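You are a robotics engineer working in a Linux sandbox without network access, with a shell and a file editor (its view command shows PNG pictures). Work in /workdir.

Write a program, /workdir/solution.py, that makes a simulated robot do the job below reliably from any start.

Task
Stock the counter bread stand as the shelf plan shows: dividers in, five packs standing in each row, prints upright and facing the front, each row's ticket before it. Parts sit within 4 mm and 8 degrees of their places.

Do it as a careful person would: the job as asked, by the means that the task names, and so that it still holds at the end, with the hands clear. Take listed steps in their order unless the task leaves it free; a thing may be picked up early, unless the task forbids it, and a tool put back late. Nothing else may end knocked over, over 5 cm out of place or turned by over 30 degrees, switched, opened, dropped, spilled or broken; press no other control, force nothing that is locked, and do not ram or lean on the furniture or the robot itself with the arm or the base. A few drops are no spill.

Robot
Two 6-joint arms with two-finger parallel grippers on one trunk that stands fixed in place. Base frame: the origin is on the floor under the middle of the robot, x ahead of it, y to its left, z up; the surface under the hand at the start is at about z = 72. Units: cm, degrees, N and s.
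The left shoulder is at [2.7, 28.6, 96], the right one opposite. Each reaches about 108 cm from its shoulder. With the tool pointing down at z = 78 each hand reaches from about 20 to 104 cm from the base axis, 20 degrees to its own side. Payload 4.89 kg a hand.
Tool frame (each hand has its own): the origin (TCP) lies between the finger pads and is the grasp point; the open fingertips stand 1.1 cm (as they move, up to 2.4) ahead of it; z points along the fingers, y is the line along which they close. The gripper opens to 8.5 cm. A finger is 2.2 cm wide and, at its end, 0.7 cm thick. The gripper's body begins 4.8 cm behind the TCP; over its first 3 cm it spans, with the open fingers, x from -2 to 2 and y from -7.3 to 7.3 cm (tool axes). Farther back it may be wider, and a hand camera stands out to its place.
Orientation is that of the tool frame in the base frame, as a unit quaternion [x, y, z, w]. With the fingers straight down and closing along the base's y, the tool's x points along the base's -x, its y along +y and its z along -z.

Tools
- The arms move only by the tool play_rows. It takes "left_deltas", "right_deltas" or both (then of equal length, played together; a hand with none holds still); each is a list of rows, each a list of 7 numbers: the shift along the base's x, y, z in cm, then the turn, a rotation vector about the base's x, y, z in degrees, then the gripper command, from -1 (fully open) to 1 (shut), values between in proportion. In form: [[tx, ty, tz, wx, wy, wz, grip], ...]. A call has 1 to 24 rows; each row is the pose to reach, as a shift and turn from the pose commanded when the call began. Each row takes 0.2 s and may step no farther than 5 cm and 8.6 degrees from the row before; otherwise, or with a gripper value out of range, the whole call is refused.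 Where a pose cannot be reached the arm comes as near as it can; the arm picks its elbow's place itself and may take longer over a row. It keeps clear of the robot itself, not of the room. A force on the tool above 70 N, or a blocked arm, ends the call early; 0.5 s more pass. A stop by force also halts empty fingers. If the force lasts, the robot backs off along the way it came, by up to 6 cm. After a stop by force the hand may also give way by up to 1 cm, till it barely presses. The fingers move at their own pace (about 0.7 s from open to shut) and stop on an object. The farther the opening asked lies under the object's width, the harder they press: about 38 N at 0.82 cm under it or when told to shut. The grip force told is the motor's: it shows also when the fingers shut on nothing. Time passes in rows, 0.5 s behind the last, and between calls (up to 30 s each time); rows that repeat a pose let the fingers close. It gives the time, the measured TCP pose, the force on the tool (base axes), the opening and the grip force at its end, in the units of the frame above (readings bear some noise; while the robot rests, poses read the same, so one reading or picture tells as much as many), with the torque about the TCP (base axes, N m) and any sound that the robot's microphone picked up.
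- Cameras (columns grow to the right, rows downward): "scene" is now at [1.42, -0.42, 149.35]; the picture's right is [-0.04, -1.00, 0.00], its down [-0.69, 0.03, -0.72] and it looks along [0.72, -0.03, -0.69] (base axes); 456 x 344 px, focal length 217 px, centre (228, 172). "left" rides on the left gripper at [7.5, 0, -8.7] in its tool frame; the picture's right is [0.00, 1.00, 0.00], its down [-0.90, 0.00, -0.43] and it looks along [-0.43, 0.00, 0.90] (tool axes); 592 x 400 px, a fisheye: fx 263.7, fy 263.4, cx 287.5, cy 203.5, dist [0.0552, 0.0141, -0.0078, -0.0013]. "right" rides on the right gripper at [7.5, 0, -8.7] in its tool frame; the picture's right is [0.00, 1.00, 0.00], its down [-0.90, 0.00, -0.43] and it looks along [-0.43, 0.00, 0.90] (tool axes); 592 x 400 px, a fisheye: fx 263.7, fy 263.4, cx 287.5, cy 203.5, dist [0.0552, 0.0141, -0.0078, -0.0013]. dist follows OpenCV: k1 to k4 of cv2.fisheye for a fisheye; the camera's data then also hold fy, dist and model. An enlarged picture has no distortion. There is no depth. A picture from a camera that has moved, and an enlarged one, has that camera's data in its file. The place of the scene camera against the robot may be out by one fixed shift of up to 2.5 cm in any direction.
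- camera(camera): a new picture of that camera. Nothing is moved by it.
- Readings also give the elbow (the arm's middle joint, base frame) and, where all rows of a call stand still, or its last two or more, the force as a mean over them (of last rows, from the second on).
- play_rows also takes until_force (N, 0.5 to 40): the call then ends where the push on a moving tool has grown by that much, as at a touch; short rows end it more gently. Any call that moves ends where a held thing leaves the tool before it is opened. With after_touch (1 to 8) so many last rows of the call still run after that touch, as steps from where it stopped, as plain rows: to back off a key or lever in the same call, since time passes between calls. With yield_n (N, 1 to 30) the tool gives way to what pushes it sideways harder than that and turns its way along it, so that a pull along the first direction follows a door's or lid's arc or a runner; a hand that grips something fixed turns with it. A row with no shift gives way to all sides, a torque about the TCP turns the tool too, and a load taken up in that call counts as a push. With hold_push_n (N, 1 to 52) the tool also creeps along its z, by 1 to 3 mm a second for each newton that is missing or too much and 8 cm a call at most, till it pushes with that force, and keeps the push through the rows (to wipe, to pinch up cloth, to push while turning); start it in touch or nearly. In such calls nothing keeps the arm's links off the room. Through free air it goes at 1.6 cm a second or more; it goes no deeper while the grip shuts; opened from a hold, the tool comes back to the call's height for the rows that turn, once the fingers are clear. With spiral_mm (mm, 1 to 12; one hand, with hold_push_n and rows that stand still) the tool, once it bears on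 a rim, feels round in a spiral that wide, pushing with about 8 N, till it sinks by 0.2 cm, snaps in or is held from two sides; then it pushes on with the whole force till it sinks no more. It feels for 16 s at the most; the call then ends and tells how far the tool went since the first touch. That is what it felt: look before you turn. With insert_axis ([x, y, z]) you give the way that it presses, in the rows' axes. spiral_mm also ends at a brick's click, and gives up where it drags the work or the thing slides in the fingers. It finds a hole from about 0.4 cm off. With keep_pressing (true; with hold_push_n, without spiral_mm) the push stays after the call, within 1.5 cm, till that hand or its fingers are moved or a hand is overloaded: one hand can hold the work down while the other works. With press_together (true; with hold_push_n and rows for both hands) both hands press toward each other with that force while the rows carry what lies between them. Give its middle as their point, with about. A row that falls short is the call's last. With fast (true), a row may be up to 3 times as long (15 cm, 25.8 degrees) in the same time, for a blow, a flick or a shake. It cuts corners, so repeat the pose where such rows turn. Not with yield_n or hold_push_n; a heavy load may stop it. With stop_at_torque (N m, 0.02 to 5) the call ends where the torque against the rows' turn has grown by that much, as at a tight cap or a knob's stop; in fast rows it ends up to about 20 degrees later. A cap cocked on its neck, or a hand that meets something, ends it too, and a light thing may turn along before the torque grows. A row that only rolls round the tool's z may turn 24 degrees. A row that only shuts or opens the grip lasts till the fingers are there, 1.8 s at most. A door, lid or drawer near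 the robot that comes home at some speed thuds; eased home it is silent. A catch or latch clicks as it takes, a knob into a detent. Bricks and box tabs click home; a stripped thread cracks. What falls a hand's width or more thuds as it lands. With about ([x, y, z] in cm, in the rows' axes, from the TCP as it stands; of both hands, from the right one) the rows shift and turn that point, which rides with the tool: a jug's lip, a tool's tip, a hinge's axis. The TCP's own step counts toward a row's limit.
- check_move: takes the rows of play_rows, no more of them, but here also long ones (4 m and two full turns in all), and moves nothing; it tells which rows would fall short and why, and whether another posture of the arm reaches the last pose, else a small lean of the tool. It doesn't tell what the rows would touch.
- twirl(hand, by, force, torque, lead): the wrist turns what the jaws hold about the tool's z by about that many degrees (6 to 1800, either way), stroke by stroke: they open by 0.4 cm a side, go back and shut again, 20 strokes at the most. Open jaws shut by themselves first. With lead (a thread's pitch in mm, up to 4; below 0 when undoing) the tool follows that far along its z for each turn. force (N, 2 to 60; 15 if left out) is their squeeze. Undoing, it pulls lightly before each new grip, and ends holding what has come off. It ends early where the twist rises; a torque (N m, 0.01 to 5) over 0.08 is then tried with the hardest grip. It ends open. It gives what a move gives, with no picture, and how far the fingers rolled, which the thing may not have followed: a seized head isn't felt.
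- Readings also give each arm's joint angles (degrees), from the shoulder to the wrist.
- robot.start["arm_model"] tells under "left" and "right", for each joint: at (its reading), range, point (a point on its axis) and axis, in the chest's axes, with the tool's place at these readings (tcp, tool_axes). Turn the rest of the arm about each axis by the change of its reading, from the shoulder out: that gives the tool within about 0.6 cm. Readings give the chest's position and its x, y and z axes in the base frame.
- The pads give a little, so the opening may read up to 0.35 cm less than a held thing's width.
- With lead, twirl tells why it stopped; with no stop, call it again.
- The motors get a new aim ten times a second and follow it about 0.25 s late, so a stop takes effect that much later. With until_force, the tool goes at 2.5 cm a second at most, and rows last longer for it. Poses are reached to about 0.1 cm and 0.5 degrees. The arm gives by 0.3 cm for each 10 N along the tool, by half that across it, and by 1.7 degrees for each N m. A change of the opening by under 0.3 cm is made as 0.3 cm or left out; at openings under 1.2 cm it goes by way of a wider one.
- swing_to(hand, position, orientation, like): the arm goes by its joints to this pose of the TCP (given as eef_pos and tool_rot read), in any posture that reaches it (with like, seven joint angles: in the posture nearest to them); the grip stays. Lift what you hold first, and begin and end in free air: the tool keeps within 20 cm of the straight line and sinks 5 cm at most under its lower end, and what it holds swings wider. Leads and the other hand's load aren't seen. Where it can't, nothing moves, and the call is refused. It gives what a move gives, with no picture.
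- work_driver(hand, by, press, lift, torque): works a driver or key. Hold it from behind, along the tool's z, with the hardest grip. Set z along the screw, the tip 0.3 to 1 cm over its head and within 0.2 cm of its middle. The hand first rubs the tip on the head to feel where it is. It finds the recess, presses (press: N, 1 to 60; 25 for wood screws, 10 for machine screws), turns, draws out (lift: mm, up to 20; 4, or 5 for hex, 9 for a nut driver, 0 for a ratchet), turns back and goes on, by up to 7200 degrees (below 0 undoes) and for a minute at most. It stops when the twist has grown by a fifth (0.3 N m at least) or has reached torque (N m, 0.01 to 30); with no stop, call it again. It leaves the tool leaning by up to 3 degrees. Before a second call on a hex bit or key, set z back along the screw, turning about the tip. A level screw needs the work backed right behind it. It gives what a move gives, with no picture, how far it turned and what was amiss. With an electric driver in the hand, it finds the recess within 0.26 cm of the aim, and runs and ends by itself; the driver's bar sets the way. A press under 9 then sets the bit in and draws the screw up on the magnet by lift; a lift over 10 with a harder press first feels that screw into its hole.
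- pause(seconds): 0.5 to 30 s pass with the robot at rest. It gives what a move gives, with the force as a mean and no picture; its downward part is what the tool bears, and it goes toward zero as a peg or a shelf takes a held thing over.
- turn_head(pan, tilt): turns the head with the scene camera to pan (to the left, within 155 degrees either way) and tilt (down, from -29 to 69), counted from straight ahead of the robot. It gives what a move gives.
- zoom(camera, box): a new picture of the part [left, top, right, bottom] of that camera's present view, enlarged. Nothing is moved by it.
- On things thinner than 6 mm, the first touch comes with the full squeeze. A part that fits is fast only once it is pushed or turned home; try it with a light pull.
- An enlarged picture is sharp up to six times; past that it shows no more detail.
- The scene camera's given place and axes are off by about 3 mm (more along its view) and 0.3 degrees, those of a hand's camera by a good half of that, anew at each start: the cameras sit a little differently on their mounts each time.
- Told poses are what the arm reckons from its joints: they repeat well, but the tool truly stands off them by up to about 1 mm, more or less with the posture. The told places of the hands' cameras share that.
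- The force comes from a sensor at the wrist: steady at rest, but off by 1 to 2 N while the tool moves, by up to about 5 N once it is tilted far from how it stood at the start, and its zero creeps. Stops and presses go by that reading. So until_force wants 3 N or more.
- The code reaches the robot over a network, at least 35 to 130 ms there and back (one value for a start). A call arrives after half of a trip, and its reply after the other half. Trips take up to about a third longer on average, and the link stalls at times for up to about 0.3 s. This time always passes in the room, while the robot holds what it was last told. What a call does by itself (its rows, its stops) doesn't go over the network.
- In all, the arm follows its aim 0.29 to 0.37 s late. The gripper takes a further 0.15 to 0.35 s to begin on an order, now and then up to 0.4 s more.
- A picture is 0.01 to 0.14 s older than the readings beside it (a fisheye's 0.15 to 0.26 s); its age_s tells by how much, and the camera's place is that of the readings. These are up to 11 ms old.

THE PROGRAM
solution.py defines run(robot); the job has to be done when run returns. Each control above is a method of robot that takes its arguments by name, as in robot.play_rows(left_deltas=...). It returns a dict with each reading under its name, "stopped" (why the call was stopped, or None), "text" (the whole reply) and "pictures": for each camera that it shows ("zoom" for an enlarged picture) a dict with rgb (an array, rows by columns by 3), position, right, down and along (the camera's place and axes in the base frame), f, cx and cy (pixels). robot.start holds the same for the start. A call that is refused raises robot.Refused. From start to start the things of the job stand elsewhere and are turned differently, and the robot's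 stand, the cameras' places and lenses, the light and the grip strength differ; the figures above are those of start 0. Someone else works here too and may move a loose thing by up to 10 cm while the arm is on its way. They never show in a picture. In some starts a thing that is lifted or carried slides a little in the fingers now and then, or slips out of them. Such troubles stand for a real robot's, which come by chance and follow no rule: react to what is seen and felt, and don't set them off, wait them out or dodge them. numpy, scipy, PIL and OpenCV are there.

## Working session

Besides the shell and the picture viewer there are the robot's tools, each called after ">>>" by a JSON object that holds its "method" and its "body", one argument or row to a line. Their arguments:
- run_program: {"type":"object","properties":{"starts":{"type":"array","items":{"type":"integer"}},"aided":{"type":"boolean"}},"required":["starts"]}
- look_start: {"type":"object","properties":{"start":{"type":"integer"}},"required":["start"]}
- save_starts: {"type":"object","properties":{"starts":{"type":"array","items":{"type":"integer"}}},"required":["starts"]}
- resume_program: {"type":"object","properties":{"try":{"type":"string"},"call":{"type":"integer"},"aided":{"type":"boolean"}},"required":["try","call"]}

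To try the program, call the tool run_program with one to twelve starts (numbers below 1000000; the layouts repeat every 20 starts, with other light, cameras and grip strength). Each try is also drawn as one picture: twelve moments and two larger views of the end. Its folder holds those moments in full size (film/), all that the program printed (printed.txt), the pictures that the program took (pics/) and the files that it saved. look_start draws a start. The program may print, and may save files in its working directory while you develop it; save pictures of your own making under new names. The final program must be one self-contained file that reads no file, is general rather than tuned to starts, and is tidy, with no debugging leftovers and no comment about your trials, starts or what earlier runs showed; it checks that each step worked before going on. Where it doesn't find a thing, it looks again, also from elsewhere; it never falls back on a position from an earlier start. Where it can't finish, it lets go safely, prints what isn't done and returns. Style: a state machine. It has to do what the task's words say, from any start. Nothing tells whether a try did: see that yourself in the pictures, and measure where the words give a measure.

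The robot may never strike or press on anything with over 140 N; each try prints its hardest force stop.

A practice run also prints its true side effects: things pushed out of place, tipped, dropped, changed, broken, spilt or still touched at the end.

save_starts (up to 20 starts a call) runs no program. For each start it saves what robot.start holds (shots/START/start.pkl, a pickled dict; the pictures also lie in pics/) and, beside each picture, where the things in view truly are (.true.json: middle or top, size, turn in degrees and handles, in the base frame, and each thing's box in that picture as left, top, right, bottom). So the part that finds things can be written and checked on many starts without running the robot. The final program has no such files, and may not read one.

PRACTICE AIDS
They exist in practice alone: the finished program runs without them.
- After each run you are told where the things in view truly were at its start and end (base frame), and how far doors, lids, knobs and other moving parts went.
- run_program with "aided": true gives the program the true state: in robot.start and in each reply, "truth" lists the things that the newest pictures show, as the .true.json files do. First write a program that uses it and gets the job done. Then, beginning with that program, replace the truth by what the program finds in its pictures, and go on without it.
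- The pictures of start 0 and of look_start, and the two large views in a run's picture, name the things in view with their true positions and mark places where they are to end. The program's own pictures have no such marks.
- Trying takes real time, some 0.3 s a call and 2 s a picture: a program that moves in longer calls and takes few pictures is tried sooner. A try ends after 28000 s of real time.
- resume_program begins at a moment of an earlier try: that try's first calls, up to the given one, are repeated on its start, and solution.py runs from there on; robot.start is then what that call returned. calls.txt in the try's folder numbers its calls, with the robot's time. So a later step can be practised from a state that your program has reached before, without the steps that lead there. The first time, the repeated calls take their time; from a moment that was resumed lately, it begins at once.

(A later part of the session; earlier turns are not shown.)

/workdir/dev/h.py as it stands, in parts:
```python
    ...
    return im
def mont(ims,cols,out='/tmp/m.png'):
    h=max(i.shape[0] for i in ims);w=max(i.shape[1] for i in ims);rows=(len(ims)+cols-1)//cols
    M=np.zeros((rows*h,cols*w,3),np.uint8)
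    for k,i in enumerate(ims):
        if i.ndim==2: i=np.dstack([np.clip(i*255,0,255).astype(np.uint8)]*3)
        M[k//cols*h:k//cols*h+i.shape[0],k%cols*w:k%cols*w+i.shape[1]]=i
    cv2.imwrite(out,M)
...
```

>>> {"method": "run_program", "body": {
  "starts": [62,65,66,67,68,69,70,71,72,73,83,84]
}}

```text
start 62: the program ran to its end; ended at 1106 s after 495 calls; force stops 0; side effects: none; picture: runs/036_start62/film.png
truly, at the start (base frame, cm): counter bread stand middle [71.9, 0.8, 76.0], turned -93.0 degrees; row divider middle [71.8, -44.5, 75.3], turned -78.0 degrees; row divider middle [72.5, -48.0, 75.3], turned -78.0 degrees; fresh soft roll pack middle [59.1, -28.6, 75.7], turned -96.0 degrees; fresh soft roll pack middle [64.3, -29.1, 75.7], turned -95.0 degrees; fresh soft roll pack middle [69.5, -29.5, 75.7], turned -95.0 degrees; fresh soft roll pack middle [74.6, -30.0, 75.7], turned -96.0 degrees; fresh soft roll pack middle [79.7, -30.4, 75.7], turned -96.0 degrees; soft roll ticket middle [89.2, -46.0, 75.0], turned -92.0 degrees; fresh milk roll pack middle [73.2, 46.4, 75.7], turned -102.0 degrees; fresh milk roll pack middle [78.3, 45.4, 75.7], turned -102.0 degrees; fresh milk roll pack middle [83.4, 44.3, 75.7], turned -102.0 degrees; fresh milk roll pack middle [88.5, 43.3, 75.7], turned -102.0 degrees; fresh milk roll pack middle [93.5, 42.3, 75.7], turned -103.0 degrees; milk roll ticket middle [89.7, -30.8, 75.0], turned -92.0 degrees; fresh bean roll pack middle [70.7, 34.2, 75.7], turned -102.0 degrees
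truly, at the end (base frame, cm): counter bread stand middle [71.9, 0.8, 76.0], turned -93.0 degrees; row divider middle [74.1, 6.9, 76.9], turned -93.0 degrees; row divider middle [73.4, -5.7, 76.9], turned -93.0 degrees; fresh soft roll pack middle [81.3, 12.8, 77.7], turned -93.0 degrees; fresh soft roll pack middle [77.7, 13.1, 77.7], turned -93.0 degrees; fresh soft roll pack middle [74.1, 13.2, 77.7], turned -93.0 degrees; fresh soft roll pack middle [70.5, 13.5, 77.7], turned -93.0 degrees; fresh soft roll pack middle [66.9, 13.6, 77.7], turned -92.0 degrees; soft roll ticket middle [60.3, 14.0, 75.0], turned -93.0 degrees; fresh milk roll pack middle [80.5, 0.3, 77.7], turned -92.0 degrees; fresh milk roll pack middle [76.9, 0.5, 77.7], turned -91.0 degrees; fresh milk roll pack middle [73.3, 0.6, 77.7], turned -93.0 degrees; fresh milk roll pack middle [69.7, 0.9, 77.7], turned -91.0 degrees; fresh milk roll pack middle [66.1, 1.0, 77.7], turned -93.0 degrees; milk roll ticket middle [59.6, 1.4, 75.0], turned -93.0 degrees; fresh bean roll pack middle [79.9, -12.4, 77.7], turned -93.0 degrees
The stand is stocked.

start 65: the program ran to its end; ended at 1262 s after 550 calls; force stops 0; side effects: none; picture: runs/036_start65/film.png
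truly, at the start (base frame, cm): counter bread stand middle [69.8, -15.9, 76.0], turned -89.0 degrees; row divider middle [68.3, -59.9, 75.3], turned -97.0 degrees; row divider middle [67.8, -63.5, 75.3], turned -97.0 degrees; fresh soft roll pack middle [57.2, -45.4, 75.7], turned -89.0 degrees; fresh soft roll pack middle [62.4, -45.4, 75.7], turned -89.0 degrees; fresh soft roll pack middle [67.6, -45.3, 75.7], turned -89.0 degrees; fresh soft roll pack middle [72.8, -45.2, 75.7], turned -89.0 degrees; fresh soft roll pack middle [77.9, -45.1, 75.7], turned -90.0 degrees; soft roll ticket middle [91.4, -56.2, 75.0], turned -117.0 degrees; fresh milk roll pack middle [58.0, 26.0, 75.7], turned -67.0 degrees; fresh milk roll pack middle [62.8, 28.0, 75.7], turned -67.0 degrees; fresh milk roll pack middle [67.6, 30.1, 75.7], turned -67.0 degrees; fresh milk roll pack middle [72.3, 32.1, 75.7], turned -67.0 degrees; fresh milk roll pack middle [77.0, 34.1, 75.7], turned -68.0 degrees; milk roll ticket middle [98.4, -42.7, 75.0], turned -117.0 degrees; fresh bean roll pack middle [62.9, 14.5, 75.7], turned -67.0 degrees
truly, at the end (base frame, cm): counter bread stand middle [69.8, -15.9, 76.0], turned -89.0 degrees; row divider middle [71.6, -9.6, 76.9], turned -89.0 degrees; row divider middle [71.8, -22.2, 76.9], turned -89.0 degrees; fresh soft roll pack middle [78.2, -3.0, 77.7], turned -88.0 degrees; fresh soft roll pack middle [74.7, -3.3, 77.7], turned -89.0 degrees; fresh soft roll pack middle [71.1, -3.3, 77.7], turned -88.0 degrees; fresh soft roll pack middle [67.5, -3.5, 77.7], turned -88.0 degrees; fresh soft roll pack middle [63.9, -3.4, 77.7], turned -88.0 degrees; soft roll ticket middle [57.3, -3.5, 75.0], turned -89.0 degrees; fresh milk roll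 pack middle [78.5, -15.7, 77.7], turned -89.0 degrees; fresh milk roll pack middle [74.9, -15.8, 77.7], turned -89.0 degrees; fresh milk roll pack middle [71.2, -15.9, 77.7], turned -89.0 degrees; fresh milk roll pack middle [67.6, -16.0, 77.7], turned -88.0 degrees; fresh milk roll pack middle [64.0, -16.1, 77.7], turned -88.0 degrees; milk roll ticket middle [57.5, -16.0, 75.0], turned -89.0 degrees; fresh bean roll pack middle [78.6, -28.3, 77.7], turned -89.0 degrees
The stand is stocked.

start 66: the program ran to its end; ended at 244 s after 133 calls; force stops 0; side effects: none; picture: runs/036_start66/film.png
truly, at the start (base frame, cm): counter bread stand middle [72.2, -11.1, 76.0], turned -88.0 degrees; row divider middle [73.5, -54.3, 75.3], turned -71.0 degrees; row divider middle [74.6, -57.7, 75.3], turned -71.0 degrees; fresh soft roll pack middle [63.5, -38.8, 75.7], turned -90.0 degrees; fresh soft roll pack middle [68.7, -38.8, 75.7], turned -90.0 degrees; fresh soft roll pack middle [73.9, -38.8, 75.7], turned -90.0 degrees; fresh soft roll pack middle [79.1, -38.8, 75.7], turned -90.0 degrees; fresh soft roll pack middle [84.2, -38.8, 75.7], turned -91.0 degrees; soft roll ticket middle [93.0, -40.5, 75.0], turned -83.0 degrees; fresh milk roll pack middle [76.3, 36.0, 75.7], turned -102.0 degrees; fresh milk roll pack middle [81.4, 35.0, 75.7], turned -102.0 degrees; fresh milk roll pack middle [86.5, 34.0, 75.7], turned -101.0 degrees; fresh milk roll pack middle [91.6, 33.0, 75.7], turned -102.0 degrees; fresh milk roll pack middle [96.6, 32.0, 75.7], turned -102.0 degrees; milk roll ticket middle [91.1, -25.4, 75.0], turned -83.0 degrees; fresh bean roll pack middle [73.8, 23.8, 75.7], turned -101.0 degrees
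truly, at the end (base frame, cm): counter bread stand middle [72.2, -11.1, 76.0], turned -88.0 degrees; row divider middle [70.8, -5.7, 75.9], turned -178.0 degrees; row divider middle [76.2, -10.7, 78.8], turned -178.0 degrees; fresh soft roll pack middle [63.5, -38.8, 75.7], turned -90.0 degrees; fresh soft roll pack middle [68.7, -38.8, 75.7], turned -90.0 degrees; fresh soft roll pack middle [73.9, -38.8, 75.7], turned -90.0 degrees; fresh soft roll pack middle [79.1, -38.8, 75.7], turned -90.0 degrees; fresh soft roll pack middle [84.2, -38.8, 75.7], turned -91.0 degrees; soft roll ticket middle [93.0, -40.5, 75.0], turned -83.0 degrees; fresh milk roll pack middle [76.3, 36.0, 75.7], turned -102.0 degrees; fresh milk roll pack middle [81.4, 35.0, 75.7], turned -102.0 degrees; fresh milk roll pack middle [86.5, 34.0, 75.7], turned -101.0 degrees; fresh milk roll pack middle [91.6, 33.0, 75.7], turned -102.0 degrees; fresh milk roll pack middle [96.6, 32.0, 75.7], turned -102.0 degrees; milk roll ticket middle [91.1, -25.4, 75.0], turned -83.0 degrees; fresh bean roll pack middle [73.8, 23.8, 75.7], turned -101.0 degrees
Trouble: a divider is not to be found.
Not done: divider, divider, green pack, green pack, green pack, green pack, green pack, pink pack, pink pack, pink pack, pink pack, pink pack, blue pack, blue pack, blue pack, blue pack, blue pack, green ticket, blue ticket, pink ticket.

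start 67: the program ran to its end; ended at 1112 s after 483 calls; force stops 0; side effects: none; picture: runs/036_start67/film.png
truly, at the start (base frame, cm): counter bread stand middle [70.8, -8.8, 76.0], turned -93.0 degrees; row divider middle [68.3, -53.5, 75.3], turned -70.0 degrees; row divider middle [69.6, -56.9, 75.3], turned -70.0 degrees; fresh soft roll pack middle [59.9, -40.7, 75.7], turned -88.0 degrees; fresh soft roll pack middle [65.1, -40.4, 75.7], turned -87.0 degrees; fresh soft roll pack middle [70.3, -40.2, 75.7], turned -87.0 degrees; fresh soft roll pack middle [75.5, -39.9, 75.7], turned -88.0 degrees; fresh soft roll pack middle [80.6, -39.6, 75.7], turned -88.0 degrees; soft roll ticket middle [88.4, -49.8, 75.0], turned -86.0 degrees; fresh milk roll pack middle [64.6, 37.5, 75.7], turned -98.0 degrees; fresh milk roll pack middle [69.7, 36.8, 75.7], turned -98.0 degrees; fresh milk roll pack middle [74.9, 36.1, 75.7], turned -98.0 degrees; fresh milk roll pack middle [80.0, 35.4, 75.7], turned -98.0 degrees; fresh milk roll pack middle [85.1, 34.7, 75.7], turned -99.0 degrees; milk roll ticket middle [87.2, -34.7, 75.0], turned -86.0 degrees; fresh bean roll pack middle [62.9, 25.1, 75.7], turned -98.0 degrees
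truly, at the end (base frame, cm): counter bread stand middle [70.8, -8.8, 76.0], turned -93.0 degrees; row divider middle [73.1, -2.7, 76.9], turned -93.0 degrees; row divider middle [72.3, -15.2, 76.9], turned -93.0 degrees; fresh soft roll pack middle [80.2, 3.2, 77.7], turned -93.0 degrees; fresh soft roll pack middle [76.6, 3.4, 77.7], turned -93.0 degrees; fresh soft roll pack middle [73.0, 3.6, 77.7], turned -92.0 degrees; fresh soft roll pack middle [69.4, 3.8, 77.7], turned -92.0 degrees; fresh soft roll pack middle [65.8, 4.0, 77.7], turned -92.0 degrees; soft roll ticket middle [59.3, 4.4, 75.0], turned -94.0 degrees; fresh milk roll pack middle [79.4, -9.3, 77.7], turned -92.0 degrees; fresh milk roll pack middle [75.8, -9.0, 77.7], turned -91.0 degrees; fresh milk roll pack middle [72.2, -8.9, 77.7], turned -91.0 degrees; fresh milk roll pack middle [68.6, -8.6, 77.7], turned -91.0 degrees; fresh milk roll pack middle [65.1, -8.6, 77.7], turned -91.0 degrees; milk roll ticket middle [58.5, -8.1, 75.0], turned -94.0 degrees; fresh bean roll pack middle [78.8, -21.9, 77.7], turned -93.0 degrees
The stand is stocked.

start 68: the program ran to its end; ended at 1069 s after 482 calls; force stops 0; side effects: none; picture: runs/036_start68/film.png
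truly, at the start (base frame, cm): counter bread stand middle [71.2, 1.5, 76.0], turned -87.0 degrees; row divider middle [72.1, -42.3, 75.3], turned -95.0 degrees; row divider middle [71.8, -45.8, 75.3], turned -95.0 degrees; fresh soft roll pack middle [59.4, -28.4, 75.7], turned -98.0 degrees; fresh soft roll pack middle [64.5, -29.0, 75.7], turned -97.0 degrees; fresh soft roll pack middle [69.7, -29.7, 75.7], turned -97.0 degrees; fresh soft roll pack middle [74.8, -30.3, 75.7], turned -98.0 degrees; fresh soft roll pack middle [79.9, -30.9, 75.7], turned -98.0 degrees; soft roll ticket middle [90.6, -35.7, 75.0], turned -89.0 degrees; fresh milk roll pack middle [62.7, 42.6, 75.7], turned -72.0 degrees; fresh milk roll pack middle [67.6, 44.2, 75.7], turned -72.0 degrees; fresh milk roll pack middle [72.5, 45.8, 75.7], turned -72.0 degrees; fresh milk roll pack middle [77.5, 47.5, 75.7], turned -72.0 degrees; fresh milk roll pack middle [82.3, 49.1, 75.7], turned -72.0 degrees; milk roll ticket middle [90.2, -20.5, 75.0], turned -89.0 degrees; fresh bean roll pack middle [66.6, 30.7, 75.7], turned -72.0 degrees
truly, at the end (base frame, cm): counter bread stand middle [71.2, 1.5, 76.0], turned -87.0 degrees; row divider middle [72.7, 7.9, 76.9], turned -87.0 degrees; row divider middle [73.4, -4.7, 76.9], turned -87.0 degrees; fresh soft roll pack middle [79.2, 14.5, 77.7], turned -87.0 degrees; fresh soft roll pack middle [75.6, 14.4, 77.7], turned -86.0 degrees; fresh soft roll pack middle [72.0, 14.0, 77.7], turned -86.0 degrees; fresh soft roll pack middle [68.4, 14.0, 77.7], turned -85.0 degrees; fresh soft roll pack middle [64.8, 13.7, 77.7], turned -86.0 degrees; soft roll ticket middle [58.2, 13.4, 75.0], turned -86.0 degrees; fresh milk roll pack middle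 [79.9, 2.0, 77.7], turned -88.0 degrees; fresh milk roll pack middle [76.3, 2.0, 77.7], turned -86.0 degrees; fresh milk roll pack middle [72.7, 1.6, 77.7], turned -86.0 degrees; fresh milk roll pack middle [69.2, 1.4, 77.7], turned -85.0 degrees; fresh milk roll pack middle [65.6, 1.3, 77.7], turned -85.0 degrees; milk roll ticket middle [59.0, 0.8, 75.0], turned -87.0 degrees; fresh bean roll pack middle [80.6, -10.6, 77.7], turned -87.0 degrees
The stand is stocked.

start 69: the program ran to its end; ended at 1083 s after 485 calls; force stops 0; side effects: none; picture: runs/036_start69/film.png
truly, at the start (base frame, cm): counter bread stand middle [71.9, -9.7, 76.0], turned -97.0 degrees; row divider middle [64.6, -49.4, 75.3], turned -100.0 degrees; row divider middle [63.9, -52.9, 75.3], turned -100.0 degrees; fresh soft roll pack middle [52.5, -39.0, 75.7], turned -91.0 degrees; fresh soft roll pack middle [57.7, -39.1, 75.7], turned -91.0 degrees; fresh soft roll pack middle [62.9, -39.2, 75.7], turned -91.0 degrees; fresh soft roll pack middle [68.1, -39.2, 75.7], turned -91.0 degrees; fresh soft roll pack middle [73.2, -39.3, 75.7], turned -92.0 degrees; soft roll ticket middle [92.3, -51.2, 75.0], turned -71.0 degrees; fresh milk roll pack middle [63.7, 32.5, 75.7], turned -81.0 degrees; fresh milk roll pack middle [68.8, 33.3, 75.7], turned -81.0 degrees; fresh milk roll pack middle [73.9, 34.1, 75.7], turned -81.0 degrees; fresh milk roll pack middle [79.1, 34.9, 75.7], turned -81.0 degrees; fresh milk roll pack middle [84.1, 35.8, 75.7], turned -82.0 degrees; milk roll ticket middle [87.3, -36.9, 75.0], turned -71.0 degrees; fresh bean roll pack middle [65.6, 20.1, 75.7], turned -81.0 degrees
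truly, at the end (base frame, cm): counter bread stand middle [71.9, -9.7, 76.0], turned -97.0 degrees; row divider middle [74.6, -3.8, 76.9], turned -97.0 degrees; row divider middle [73.0, -16.3, 76.9], turned -98.0 degrees; fresh soft roll pack middle [82.2, 1.6, 77.7], turned -97.0 degrees; fresh soft roll pack middle [78.6, 2.0, 77.7], turned -97.0 degrees; fresh soft roll pack middle [75.1, 2.5, 77.7], turned -97.0 degrees; fresh soft roll pack middle [71.5, 3.1, 77.7], turned -96.0 degrees; fresh soft roll pack middle [68.0, 3.5, 77.7], turned -96.0 degrees; soft roll ticket middle [61.4, 4.4, 75.0], turned -98.0 degrees; fresh milk roll pack middle [80.5, -10.9, 77.7], turned -96.0 degrees; fresh milk roll pack middle [76.9, -10.5, 77.7], turned -96.0 degrees; fresh milk roll pack middle [73.4, -10.0, 77.7], turned -96.0 degrees; fresh milk roll pack middle [69.8, -9.5, 77.7], turned -96.0 degrees; fresh milk roll pack middle [66.3, -8.9, 77.7], turned -96.0 degrees; milk roll ticket middle [59.8, -8.1, 75.0], turned -97.0 degrees; fresh bean roll pack middle [78.9, -23.5, 77.7], turned -98.0 degrees
The stand is stocked.

start 70: the program ran to its end; ended at 1212 s after 565 calls; force stops 0; side effects: none; picture: runs/036_start70/film.png
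truly, at the start (base frame, cm): counter bread stand middle [70.6, -14.0, 76.0], turned -96.0 degrees; row divider middle [66.6, -53.9, 75.3], turned -89.0 degrees; row divider middle [66.7, -57.5, 75.3], turned -89.0 degrees; fresh soft roll pack middle [53.5, -43.8, 75.7], turned -90.0 degrees; fresh soft roll pack middle [58.7, -43.8, 75.7], turned -90.0 degrees; fresh soft roll pack middle [63.9, -43.8, 75.7], turned -90.0 degrees; fresh soft roll pack middle [69.1, -43.8, 75.7], turned -90.0 degrees; fresh soft roll pack middle [74.2, -43.8, 75.7], turned -91.0 degrees; soft roll ticket middle [81.4, -58.9, 75.0], turned -93.0 degrees; fresh milk roll pack middle [60.1, 27.3, 75.7], turned -72.0 degrees; fresh milk roll pack middle [65.1, 28.9, 75.7], turned -72.0 degrees; fresh milk roll pack middle [70.0, 30.5, 75.7], turned -72.0 degrees; fresh milk roll pack middle [75.0, 32.1, 75.7], turned -72.0 degrees; fresh milk roll pack middle [79.8, 33.7, 75.7], turned -73.0 degrees; milk roll ticket middle [82.1, -43.7, 75.0], turned -93.0 degrees; fresh bean roll pack middle [64.0, 15.4, 75.7], turned -72.0 degrees
truly, at the end (base frame, cm): counter bread stand middle [70.7, -14.0, 76.0], turned -96.0 degrees; row divider middle [71.9, -20.5, 76.9], turned -96.0 degrees; row divider middle [73.2, -7.9, 76.9], turned -96.0 degrees; fresh soft roll pack middle [80.7, -2.4, 77.7], turned -96.0 degrees; fresh soft roll pack middle [77.1, -2.1, 77.7], turned -96.0 degrees; fresh soft roll pack middle [73.6, -1.7, 77.7], turned -96.0 degrees; fresh soft roll pack middle [70.0, -1.2, 77.7], turned -95.0 degrees; fresh soft roll pack middle [66.4, -0.9, 77.7], turned -95.0 degrees; soft roll ticket middle [59.8, -0.1, 75.0], turned -96.0 degrees; fresh milk roll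 pack middle [79.3, -14.6, 77.7], turned -95.0 degrees; fresh milk roll pack middle [75.6, -14.4, 77.7], turned -95.0 degrees; fresh milk roll pack middle [72.0, -14.1, 77.7], turned -96.0 degrees; fresh milk roll pack middle [68.5, -13.8, 77.7], turned -96.0 degrees; fresh milk roll pack middle [64.9, -13.3, 77.7], turned -95.0 degrees; milk roll ticket middle [58.5, -12.6, 75.0], turned -96.0 degrees; fresh bean roll pack middle [77.9, -27.5, 77.7], turned -96.0 degrees
The stand is stocked.

start 71: the program ran to its end; ended at 1074 s after 483 calls; force stops 0; side effects: none; picture: runs/036_start71/film.png
truly, at the start (base frame, cm): counter bread stand middle [70.8, -4.8, 76.0], turned -91.0 degrees; row divider middle [63.6, -45.7, 75.3], turned -85.0 degrees; row divider middle [63.9, -49.3, 75.3], turned -85.0 degrees; fresh soft roll pack middle [58.1, -34.0, 75.7], turned -90.0 degrees; fresh soft roll pack middle [63.3, -34.0, 75.7], turned -90.0 degrees; fresh soft roll pack middle [68.5, -34.0, 75.7], turned -90.0 degrees; fresh soft roll pack middle [73.7, -34.0, 75.7], turned -90.0 degrees; fresh soft roll pack middle [78.8, -33.9, 75.7], turned -91.0 degrees; soft roll ticket middle [89.3, -40.8, 75.0], turned -93.0 degrees; fresh milk roll pack middle [59.9, 38.4, 75.7], turned -73.0 degrees; fresh milk roll pack middle [64.9, 39.9, 75.7], turned -74.0 degrees; fresh milk roll pack middle [69.8, 41.4, 75.7], turned -73.0 degrees; fresh milk roll pack middle [74.8, 42.9, 75.7], turned -73.0 degrees; fresh milk roll pack middle [79.7, 44.4, 75.7], turned -74.0 degrees; milk roll ticket middle [90.1, -25.6, 75.0], turned -93.0 degrees; fresh bean roll pack middle [63.5, 26.4, 75.7], turned -73.0 degrees
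truly, at the end (base frame, cm): counter bread stand middle [70.8, -4.8, 76.0], turned -91.0 degrees; row divider middle [72.9, 1.4, 76.9], turned -91.0 degrees; row divider middle [72.6, -11.1, 76.9], turned -91.0 degrees; fresh soft roll pack middle [79.8, 7.6, 77.7], turned -91.0 degrees; fresh soft roll pack middle [76.2, 7.7, 77.7], turned -91.0 degrees; fresh soft roll pack middle [72.7, 7.8, 77.7], turned -90.0 degrees; fresh soft roll pack middle [69.1, 7.8, 77.7], turned -90.0 degrees; fresh soft roll pack middle [65.5, 7.8, 77.7], turned -90.0 degrees; soft roll ticket middle [58.9, 8.1, 75.0], turned -91.0 degrees; fresh milk roll pack middle [79.6, -5.0, 77.7], turned -92.0 degrees; fresh milk roll pack middle [76.0, -5.0, 77.7], turned -91.0 degrees; fresh milk roll pack middle [72.4, -4.9, 77.7], turned -91.0 degrees; fresh milk roll pack middle [68.8, -4.8, 77.7], turned -91.0 degrees; fresh milk roll pack middle [65.2, -4.5, 77.7], turned -91.0 degrees; milk roll ticket middle [58.6, -4.5, 75.0], turned -91.0 degrees; fresh bean roll pack middle [79.2, -17.5, 77.7], turned -92.0 degrees
The stand is stocked.

start 72: the program ran to its end; ended at 1152 s after 486 calls; force stops 0; side effects: none; picture: runs/036_start72/film.png
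truly, at the start (base frame, cm): counter bread stand middle [76.5, 1.0, 76.0], turned -90.0 degrees; row divider middle [71.3, -41.3, 75.3], turned -108.0 degrees; row divider middle [70.2, -44.8, 75.3], turned -108.0 degrees; fresh soft roll pack middle [58.0, -26.3, 75.7], turned -96.0 degrees; fresh soft roll pack middle [63.2, -26.9, 75.7], turned -96.0 degrees; fresh soft roll pack middle [68.4, -27.4, 75.7], turned -96.0 degrees; fresh soft roll pack middle [73.5, -27.9, 75.7], turned -96.0 degrees; fresh soft roll pack middle [78.6, -28.4, 75.7], turned -97.0 degrees; soft roll ticket middle [86.6, -42.1, 75.0], turned -96.0 degrees; fresh milk roll pack middle [65.0, 42.2, 75.7], turned -72.0 degrees; fresh milk roll pack middle [69.9, 43.8, 75.7], turned -72.0 degrees; fresh milk roll pack middle [74.9, 45.4, 75.7], turned -72.0 degrees; fresh milk roll pack middle [79.8, 47.1, 75.7], turned -72.0 degrees; fresh milk roll pack middle [84.6, 48.7, 75.7], turned -72.0 degrees; milk roll ticket middle [88.2, -27.0, 75.0], turned -96.0 degrees; fresh bean roll pack middle [68.9, 30.3, 75.7], turned -72.0 degrees
truly, at the end (base frame, cm): counter bread stand middle [76.5, 1.0, 76.0], turned -90.0 degrees; row divider middle [78.4, 7.3, 76.9], turned -90.0 degrees; row divider middle [78.4, -5.3, 76.9], turned -90.0 degrees; fresh soft roll pack middle [85.2, 13.6, 77.7], turned -90.0 degrees; fresh soft roll pack middle [81.6, 13.6, 77.7], turned -89.0 degrees; fresh soft roll pack middle [78.0, 13.6, 77.7], turned -89.0 degrees; fresh soft roll pack middle [74.4, 13.6, 77.7], turned -89.0 degrees; fresh soft roll pack middle [70.8, 13.5, 77.7], turned -89.0 degrees; soft roll ticket middle [64.2, 13.6, 75.0], turned -90.0 degrees; fresh milk roll pack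 middle [85.1, 1.1, 77.7], turned -89.0 degrees; fresh milk roll pack middle [81.5, 1.1, 77.7], turned -89.0 degrees; fresh milk roll pack middle [77.9, 1.1, 77.7], turned -89.0 degrees; fresh milk roll pack middle [74.3, 1.1, 77.7], turned -89.0 degrees; fresh milk roll pack middle [70.7, 1.1, 77.7], turned -88.0 degrees; milk roll ticket middle [64.2, 1.0, 75.0], turned -90.0 degrees; fresh bean roll pack middle [85.2, -11.7, 77.7], turned -90.0 degrees
The stand is stocked.

start 73: the program ran to its end; ended at 1102 s after 492 calls; force stops 0; side effects: none; picture: runs/036_start73/film.png
truly, at the start (base frame, cm): counter bread stand middle [73.4, 1.9, 76.0], turned -87.0 degrees; row divider middle [64.6, -39.7, 75.3], turned -93.0 degrees; row divider middle [64.4, -43.3, 75.3], turned -93.0 degrees; fresh soft roll pack middle [54.2, -29.6, 75.7], turned -86.0 degrees; fresh soft roll pack middle [59.4, -29.2, 75.7], turned -86.0 degrees; fresh soft roll pack middle [64.6, -28.8, 75.7], turned -86.0 degrees; fresh soft roll pack middle [69.8, -28.4, 75.7], turned -86.0 degrees; fresh soft roll pack middle [74.9, -27.9, 75.7], turned -86.0 degrees; soft roll ticket middle [83.7, -45.1, 75.0], turned -98.0 degrees; fresh milk roll pack middle [61.1, 46.8, 75.7], turned -94.0 degrees; fresh milk roll pack middle [66.3, 46.5, 75.7], turned -94.0 degrees; fresh milk roll pack middle [71.5, 46.2, 75.7], turned -94.0 degrees; fresh milk roll pack middle [76.7, 45.9, 75.7], turned -94.0 degrees; fresh milk roll pack middle [81.8, 45.6, 75.7], turned -94.0 degrees; milk roll ticket middle [85.8, -30.1, 75.0], turned -98.0 degrees; fresh bean roll pack middle [60.4, 34.3, 75.7], turned -94.0 degrees
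truly, at the end (base frame, cm): counter bread stand middle [73.4, 1.9, 76.0], turned -87.0 degrees; row divider middle [74.9, 8.3, 76.9], turned -87.0 degrees; row divider middle [75.6, -4.3, 76.9], turned -87.0 degrees; fresh soft roll pack middle [81.3, 14.9, 77.7], turned -87.0 degrees; fresh soft roll pack middle [77.7, 14.7, 77.7], turned -86.0 degrees; fresh soft roll pack middle [74.1, 14.4, 77.7], turned -86.0 degrees; fresh soft roll pack middle [70.5, 14.3, 77.7], turned -86.0 degrees; fresh soft roll pack middle [67.0, 14.1, 77.7], turned -85.0 degrees; soft roll ticket middle [60.4, 13.8, 75.0], turned -87.0 degrees; fresh milk roll pack middle [82.1, 2.3, 77.7], turned -87.0 degrees; fresh milk roll pack middle [78.5, 2.3, 77.7], turned -86.0 degrees; fresh milk roll pack middle [74.9, 1.9, 77.7], turned -86.0 degrees; fresh milk roll pack middle [71.3, 1.9, 77.7], turned -85.0 degrees; fresh milk roll pack middle [67.7, 1.7, 77.7], turned -85.0 degrees; milk roll ticket middle [61.1, 1.1, 75.0], turned -87.0 degrees; fresh bean roll pack middle [82.7, -10.1, 77.7], turned -88.0 degrees
The stand is stocked.

start 83: the program ran to its end; ended at 1955 s after 763 calls; force stops 0; side effects: none; picture: runs/036_start83/film.png
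truly, at the start (base frame, cm): counter bread stand middle [82.2, 1.1, 76.0], turned 170.0 degrees; row divider middle [79.6, -39.9, 75.3], turned -81.0 degrees; row divider middle [80.1, -43.4, 75.3], turned -81.0 degrees; fresh soft roll pack middle [67.1, -25.4, 75.7], turned -87.0 degrees; fresh soft roll pack middle [72.3, -25.1, 75.7], turned -87.0 degrees; fresh soft roll pack middle [77.4, -24.8, 75.7], turned -87.0 degrees; fresh soft roll pack middle [82.6, -24.4, 75.7], turned -87.0 degrees; fresh soft roll pack middle [87.7, -24.1, 75.7], turned -87.0 degrees; soft roll ticket middle [98.0, -35.5, 75.0], turned -123.0 degrees; fresh milk roll pack middle [73.0, 43.0, 75.7], turned -91.0 degrees; fresh milk roll pack middle [78.2, 42.9, 75.7], turned -92.0 degrees; fresh milk roll pack middle [83.4, 42.8, 75.7], turned -91.0 degrees; fresh milk roll pack middle [88.6, 42.7, 75.7], turned -91.0 degrees; fresh milk roll pack middle [93.7, 42.6, 75.7], turned -92.0 degrees; milk roll ticket middle [106.3, -22.7, 75.0], turned -123.0 degrees; fresh bean roll pack middle [72.7, 30.5, 75.7], turned -91.0 degrees
truly, at the end (base frame, cm): counter bread stand middle [82.2, 1.1, 76.0], turned 170.0 degrees; row divider middle [88.1, -1.9, 76.9], turned -10.0 degrees; row divider middle [75.7, 0.3, 76.9], turned 170.0 degrees; fresh soft roll pack middle [93.1, -9.7, 77.7], turned 170.0 degrees; fresh soft roll pack middle [93.6, -6.1, 77.7], turned 170.0 degrees; fresh soft roll pack middle [94.3, -2.6, 77.7], turned 170.0 degrees; fresh soft roll pack middle [95.0, 1.0, 77.7], turned 170.0 degrees; fresh soft roll pack middle [95.7, 4.5, 77.7], turned 170.0 degrees; soft roll ticket middle [96.7, 11.0, 75.0], turned 171.0 degrees; fresh milk roll pack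 middle [80.4, -7.5, 77.7], turned 169.0 degrees; fresh milk roll pack middle [82.1, -0.2, 77.7], turned 171.0 degrees; fresh milk roll pack middle [81.7, -3.9, 77.6], turned 171.0 degrees; fresh milk roll pack middle [82.7, 3.4, 77.7], turned 172.0 degrees; fresh milk roll pack middle [83.2, 7.0, 77.7], turned 172.0 degrees; milk roll ticket middle [84.3, 13.2, 75.0], turned 170.0 degrees; fresh bean roll pack middle [68.4, -5.4, 77.7], turned 170.0 degrees
The stand is stocked.

start 84: the program ran to its end; ended at 1423 s after 622 calls; force stops 0; side effects: none; picture: runs/036_start84/film.png
truly, at the start (base frame, cm): counter bread stand middle [78.3, -0.5, 76.0], turned -171.0 degrees; row divider middle [71.1, -39.1, 75.3], turned -118.0 degrees; row divider middle [69.4, -42.3, 75.3], turned -118.0 degrees; fresh soft roll pack middle [60.6, -24.9, 75.7], turned -90.0 degrees; fresh soft roll pack middle [65.8, -24.8, 75.7], turned -90.0 degrees; fresh soft roll pack middle [71.0, -24.7, 75.7], turned -90.0 degrees; fresh soft roll pack middle [76.2, -24.7, 75.7], turned -90.0 degrees; fresh soft roll pack middle [81.3, -24.6, 75.7], turned -90.0 degrees; soft roll ticket middle [95.4, -38.7, 75.0], turned -86.0 degrees; fresh milk roll pack middle [71.6, 41.9, 75.7], turned -82.0 degrees; fresh milk roll pack middle [76.8, 42.7, 75.7], turned -82.0 degrees; fresh milk roll pack middle [81.9, 43.4, 75.7], turned -82.0 degrees; fresh milk roll pack middle [87.0, 44.2, 75.7], turned -82.0 degrees; fresh milk roll pack middle [92.1, 44.9, 75.7], turned -83.0 degrees; milk roll ticket middle [94.3, -23.6, 75.0], turned -86.0 degrees; fresh bean roll pack middle [73.4, 29.5, 75.7], turned -82.0 degrees
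truly, at the end (base frame, cm): counter bread stand middle [78.3, -0.5, 76.0], turned -171.0 degrees; row divider middle [84.8, -1.4, 76.9], turned -171.0 degrees; row divider middle [72.3, -3.3, 76.9], turned -171.0 degrees; fresh soft roll pack middle [92.2, -7.0, 77.7], turned -170.0 degrees; fresh soft roll pack middle [91.7, -3.4, 77.7], turned -170.0 degrees; fresh soft roll pack middle [91.0, 0.1, 77.7], turned -169.0 degrees; fresh soft roll pack middle [90.5, 3.6, 77.7], turned -171.0 degrees; fresh soft roll pack middle [89.9, 7.2, 77.7], turned -171.0 degrees; soft roll ticket middle [88.8, 13.6, 75.0], turned -171.0 degrees; fresh milk roll pack middle [79.8, -9.0, 77.7], turned -171.0 degrees; fresh milk roll pack middle [79.1, -5.5, 77.7], turned -170.0 degrees; fresh milk roll pack middle [78.5, -1.9, 77.7], turned -170.0 degrees; fresh milk roll pack middle [78.0, 1.6, 77.7], turned -169.0 degrees; fresh milk roll pack middle [77.5, 5.2, 77.7], turned -169.0 degrees; milk roll ticket middle [76.3, 11.7, 75.0], turned -171.0 degrees; fresh bean roll pack middle [67.2, -11.1, 77.7], turned -171.0 degrees
The stand is stocked.
```

```bash
cd /workdir/dev; cat s.py; python s.py 036; grep -v "   view" ../runs/036_start66/res.txt | sed -n 8,80p | cut -c1-160
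```

```text
# event summary
import re,sys,glob
import numpy as np
for d in sorted(glob.glob(f'/workdir/runs/{sys.argv[1]}_start*')):
    o=[];st=None;L=[];cnt={}
    for l in open(d+'/res.txt'):
        if l.startswith('END'): 
            L+=[90-int(x) for x in re.findall(r't(\d+)\)',l) if 'pack' in l];continue
        if l[0]!=' ':
            w=l.split();st=w[0];cnt[st]=cnt.get(st,0)+1
            if 'call' in w: k=w[w.index('call')-1]
            if st in('back_out','lost','give_up','Traceback'): o.append(f'{st}@{k}')
            continue
        m=re.match(r' +part (\w+ ?\w*) (\S+) at \[(.*?)\] roll,lean \[(.*?)\]',l)
        if m and st=='align':
            z=float(m[3].split()[2])
            if z<14.0 or float(m[2])<.4: o.append(f'slide@{k}:{14.4-z:.1f}/{m[2]}')
        if l.split()[0]=='sag' and float(l.split()[1])>.7: o.append(f'sag@{k}:'+l.split()[1])
        if 'THUD' in l: o.append(f'THUD@{k}')
        if 'STOP' in l and st not in('perch','feel_wall','insert') and not(st=='grasp' and 'left the' in l): o.append(f'stop:{st}@{k}')
    print(d[14:],'find',cnt.get('find'),'appr',cnt.get('approach'),'grasp',cnt.get('grasp'),'lean',min(L,default=0),max(L,default=0),'|',*o[:int(sys.argv[2]) if len(sys.argv)>2 else 14])
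036_start62 find 7 appr 20 grasp 20 lean 0 0 | stop:feel_sides@0 stop:feel_sides@0 stop:feel_sides@0 stop:feel_sides@0 stop:feel_sides@1 stop:feel_sides@1 stop:feel_sides@1 stop:feel_sides@1
036_start65 find 7 appr 21 grasp 21 lean 0 0 | stop:feel_sides@0 stop:feel_sides@0 stop:feel_sides@0 stop:feel_sides@0 stop:feel_sides@1 stop:feel_sides@1 stop:feel_sides@1 stop:feel_sides@1 stop:carry@2 lost@2 slide@10:0.1/0.38 stop:lean@13 slide@19:0.6/0.92
036_start66 find 3 appr 2 grasp 2 lean 0 0 | sag@0:3.04 back_out@0 sag@0:3.05 back_out@0 sag@0:3.04 back_out@0 sag@0:3.05 back_out@0 stop:back_out@0 lost@0 stop:carry@0 lost@0 give_up@0
036_start67 find 8 appr 20 grasp 20 lean 0 0 | stop:feel_sides@0 stop:feel_sides@0 stop:feel_sides@0 stop:feel_sides@0 stop:feel_sides@0 stop:feel_sides@1 stop:feel_sides@1 stop:feel_sides@1 stop:feel_sides@1
036_start68 find 7 appr 20 grasp 20 lean 0 0 | stop:feel_sides@0 stop:feel_sides@0 stop:feel_sides@0 stop:feel_sides@0 stop:feel_sides@1 stop:feel_sides@1 stop:feel_sides@1 stop:feel_sides@1
036_start69 find 7 appr 20 grasp 20 lean 0 0 | stop:feel_sides@0 stop:feel_sides@0 stop:feel_sides@0 stop:feel_sides@0 stop:feel_sides@1 stop:feel_sides@1 stop:feel_sides@1 stop:feel_sides@1 stop:feel_sides@1 slide@10:0.4/0.63
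036_start70 find 7 appr 20 grasp 20 lean 0 0 | stop:feel_sides@0 stop:feel_sides@0 stop:feel_sides@0 stop:feel_sides@0 stop:feel_sides@1 stop:feel_sides@1 stop:feel_sides@1 stop:feel_sides@1 slide@12:0.1/0.32 back_out@12 slide@12:-0.0/0.34 back_out@12 slide@12:-0.5/0.28 back_out@12
036_start71 find 7 appr 20 grasp 20 lean 0 0 | stop:feel_sides@0 stop:feel_sides@0 stop:feel_sides@0 stop:feel_sides@0 stop:feel_sides@0 stop:feel_sides@1 stop:feel_sides@1 stop:feel_sides@1 stop:feel_sides@1
036_start72 find 7 appr 20 grasp 20 lean 0 0 | stop:feel_sides@0 stop:feel_sides@0 stop:feel_sides@0 stop:feel_sides@0 stop:feel_sides@1 stop:feel_sides@1 stop:feel_sides@1 stop:feel_sides@1
036_start73 find 7 appr 20 grasp 20 lean 0 0 | stop:feel_sides@0 stop:feel_sides@0 stop:feel_sides@0 stop:feel_sides@0 stop:feel_sides@1 stop:feel_sides@1 stop:feel_sides@1 stop:feel_sides@1 stop:lean@13
036_start83 find 8 appr 31 grasp 31 lean 0 0 | stop:feel_sides@0 stop:feel_sides@0 stop:feel_sides@0 stop:feel_sides@0 stop:feel_sides@1 stop:feel_sides@1 stop:feel_sides@1 stop:feel_sides@1 slide@2:0.0/0.38 slide@3:0.1/0.36 back_out@14 back_out@14 back_out@14 back_out@14
036_start84 find 8 appr 24 grasp 23 lean 0 0 | stop:feel_sides@0 stop:feel_sides@0 stop:feel_sides@0 stop:feel_sides@0 stop:feel_sides@0 stop:feel_sides@0 back_out@0 stop:feel_sides@0 stop:feel_sides@0 stop:feel_sides@0 stop:feel_sides@0 stop:feel_sides@0 back_out@0 stop:feel_sides@0
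choose divider 0 call 32 t 54.8
find divider 0 call 32 t 54.8
approach divider 0 call 35 t 64.1
   leg right 0 0.5 0.0 0 2
aim divider 0 call 36 t 68.0
   part divider 1.0 at [ -0.15 -43.34   3.3 ] roll,lean [-0.  0.] yaw 17.4 
grasp divider 0 call 37 t 68.0
   seize 0.0 0.29 22.0 [0.5 0.6 0.5]
carry divider 0 call 41 t 79.4
align divider 0 call 43 t 85.5
   stand 0.94 (array([ 72.25, -11.08,  72.09]), np.float64(1.9))
   part divider 0.48 at [ 1.96  0.13 14.35] roll,lean [ 0.1 -0.1] yaw 0.1 
enter divider 0 call 44 t 85.5
perch divider 0 call 45 t 87.9
   STOP call 46 stopped in row 18 (right hand): the force on the tool change ([73.41, -4.75, 82.7], [1.0, 0.5, 0.2]) 
   STOP call 47 stopped in row 3 (right hand): the force on the tool changed ([73.39, -4.75, 82.7], [0.5, 0.5, 0.2]) 
   STOP call 48 stopped in row 3 (right hand): the force on the tool changed ([73.41, -4.74, 82.69], [0.2, 0.5, 1.5]) 
   sag 3.04 [0.2 0.5 1.5] 
back_out divider 0 call 48 t 94.6
carry divider 0 call 49 t 97.2
align divider 0 call 51 t 101.0
   stand 0.93 (array([ 72.24, -11.04,  72.09]), np.float64(1.9))
   part divider 0.49 at [ 1.94 -0.05 14.4 ] roll,lean [-0.1 -0.2] yaw 0.1 
enter divider 0 call 52 t 101.0
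perch divider 0 call 53 t 103.5
   STOP call 54 stopped in row 18 (right hand): the force on the tool change ([73.72, -4.65, 82.71], [-0.3, -0.2, 0.0]) 
   STOP call 55 stopped in row 3 (right hand): the force on the tool changed ([73.74, -4.65, 82.7], [0.6, 0.2, 1.2]) 
   STOP call 56 stopped in row 3 (right hand): the force on the tool changed ([73.75, -4.64, 82.7], [-0.1, -0.3, -0.4]) 
   sag 3.05 [-0.1 -0.3 -0.4] 
back_out divider 0 call 56 t 110.2
carry divider 0 call 57 t 112.8
align divider 0 call 59 t 116.7
   stand 0.93 (array([ 72.26, -11.08,  72.1 ]), np.float64(1.8))
   part divider 0.48 at [ 2.17 -0.04 14.45] roll,lean [-0.1  0.1] yaw 0.0 
enter divider 0 call 60 t 116.7
perch divider 0 call 61 t 119.0
   STOP call 62 stopped in row 17 (right hand): the force on the tool change ([73.4, -4.64, 82.69], [0.9, 0.8, 1.8]) 
   STOP call 63 stopped in row 3 (right hand): the force on the tool changed ([73.4, -4.61, 82.69], [1.1, 1.0, 0.8]) 
   STOP call 64 stopped in row 3 (right hand): the force on the tool changed ([73.4, -4.6, 82.69], [1.1, 1.0, 0.8]) 
   sag 3.04 [1.1 1.  0.8] 
back_out divider 0 call 64 t 125.6
carry divider 0 call 65 t 128.1
align divider 0 call 67 t 132.0
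   stand 0.94 (array([ 72.25, -11.07,  72.1 ]), np.float64(1.9))
   part divider 0.5 at [ 1.89 -0.05 14.43] roll,lean [ 0.1 -0.2] yaw -0.1 
enter divider 0 call 68 t 132.0
perch divider 0 call 69 t 134.4
   STOP call 70 stopped in row 18 (right hand): the force on the tool change ([73.49, -4.83, 82.7], [-0.4, 1.5, 1.1]) 
   STOP call 71 stopped in row 3 (right hand): the force on the tool changed ([73.49, -4.82, 82.7], [0.0, 0.8, 1.1]) 
   STOP call 72 stopped in row 3 (right hand): the force on the tool changed ([73.49, -4.81, 82.7], [-0.5, 1.0, 1.0]) 
   sag 3.05 [-0.5  1.   1. ] 
back_out divider 0 call 72 t 141.0
   STOP call 73 stopped in row 9 (right hand): the held thing left the tool; ([73.49, -4.8, 89.65], [0.5, 0.3, -0.8]) 
carry divider 0 call 73 t 143.6
lost divider 0 call 74 t 145.3
trace divider 0 call 74 t 145.3
find divider 0 call 74 t 145.3
approach divider 0 call 86 t 160.1
   leg right 0 0.53 0.0 0 1
aim divider 0 call 87 t 163.7
   part divider 1.0 at [  0.96 -46.71   3.3 ] roll,lean [0. 0.] yaw 17.4 
grasp divider 0 call 88 t 163.7
   seize 0.0 0.29 21.8 [ 0.5  1.1 -0.9]
carry divider 0 call 92 t 175.1
   STOP call 94 stopped in row 18 (right hand): the held thing left the tool ([74.12, -10.95, 88.07], [0.0, 0.3, 0.1]) 
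lost divider 0 call 94 t 180.9
trace divider 0 call 94 t 180.9
find divider 0 call 94 t 180.9
give_up divider 0 call 130 t 239.0
choose  0 call 130 t 239.0
inspect  0 call 130 t 239.0
real 283.82
```

```bash
cd /workdir/dev && cat > ends.py <<'EOF'
import cv2,glob,sys,numpy as np
F=sorted(glob.glob('/workdir/runs/%s_start*/end.png'%sys.argv[1]));ims=[]
for f in F:
    i=cv2.imread(f);s=min(480/i.shape[1],360/i.shape[0]);i=cv2.resize(i,None,fx=s,fy=s,interpolation=cv2.INTER_AREA);c=np.zeros((360,480,3),np.uint8);c[:i.shape[0],:i.shape[1]]=i
    cv2.putText(c,f.split('start')[1].split('/')[0],(4,22),0,.8,(0,0,255),2);ims.append(c)
while len(ims)%4: ims.append(ims[0]*0)
cv2.imwrite('/tmp/m.png',np.vstack([np.hstack(ims[k:k+4]) for k in range(0,len(ims),4)]))
EOF
python ends.py 036
```

```text
(no output)
```

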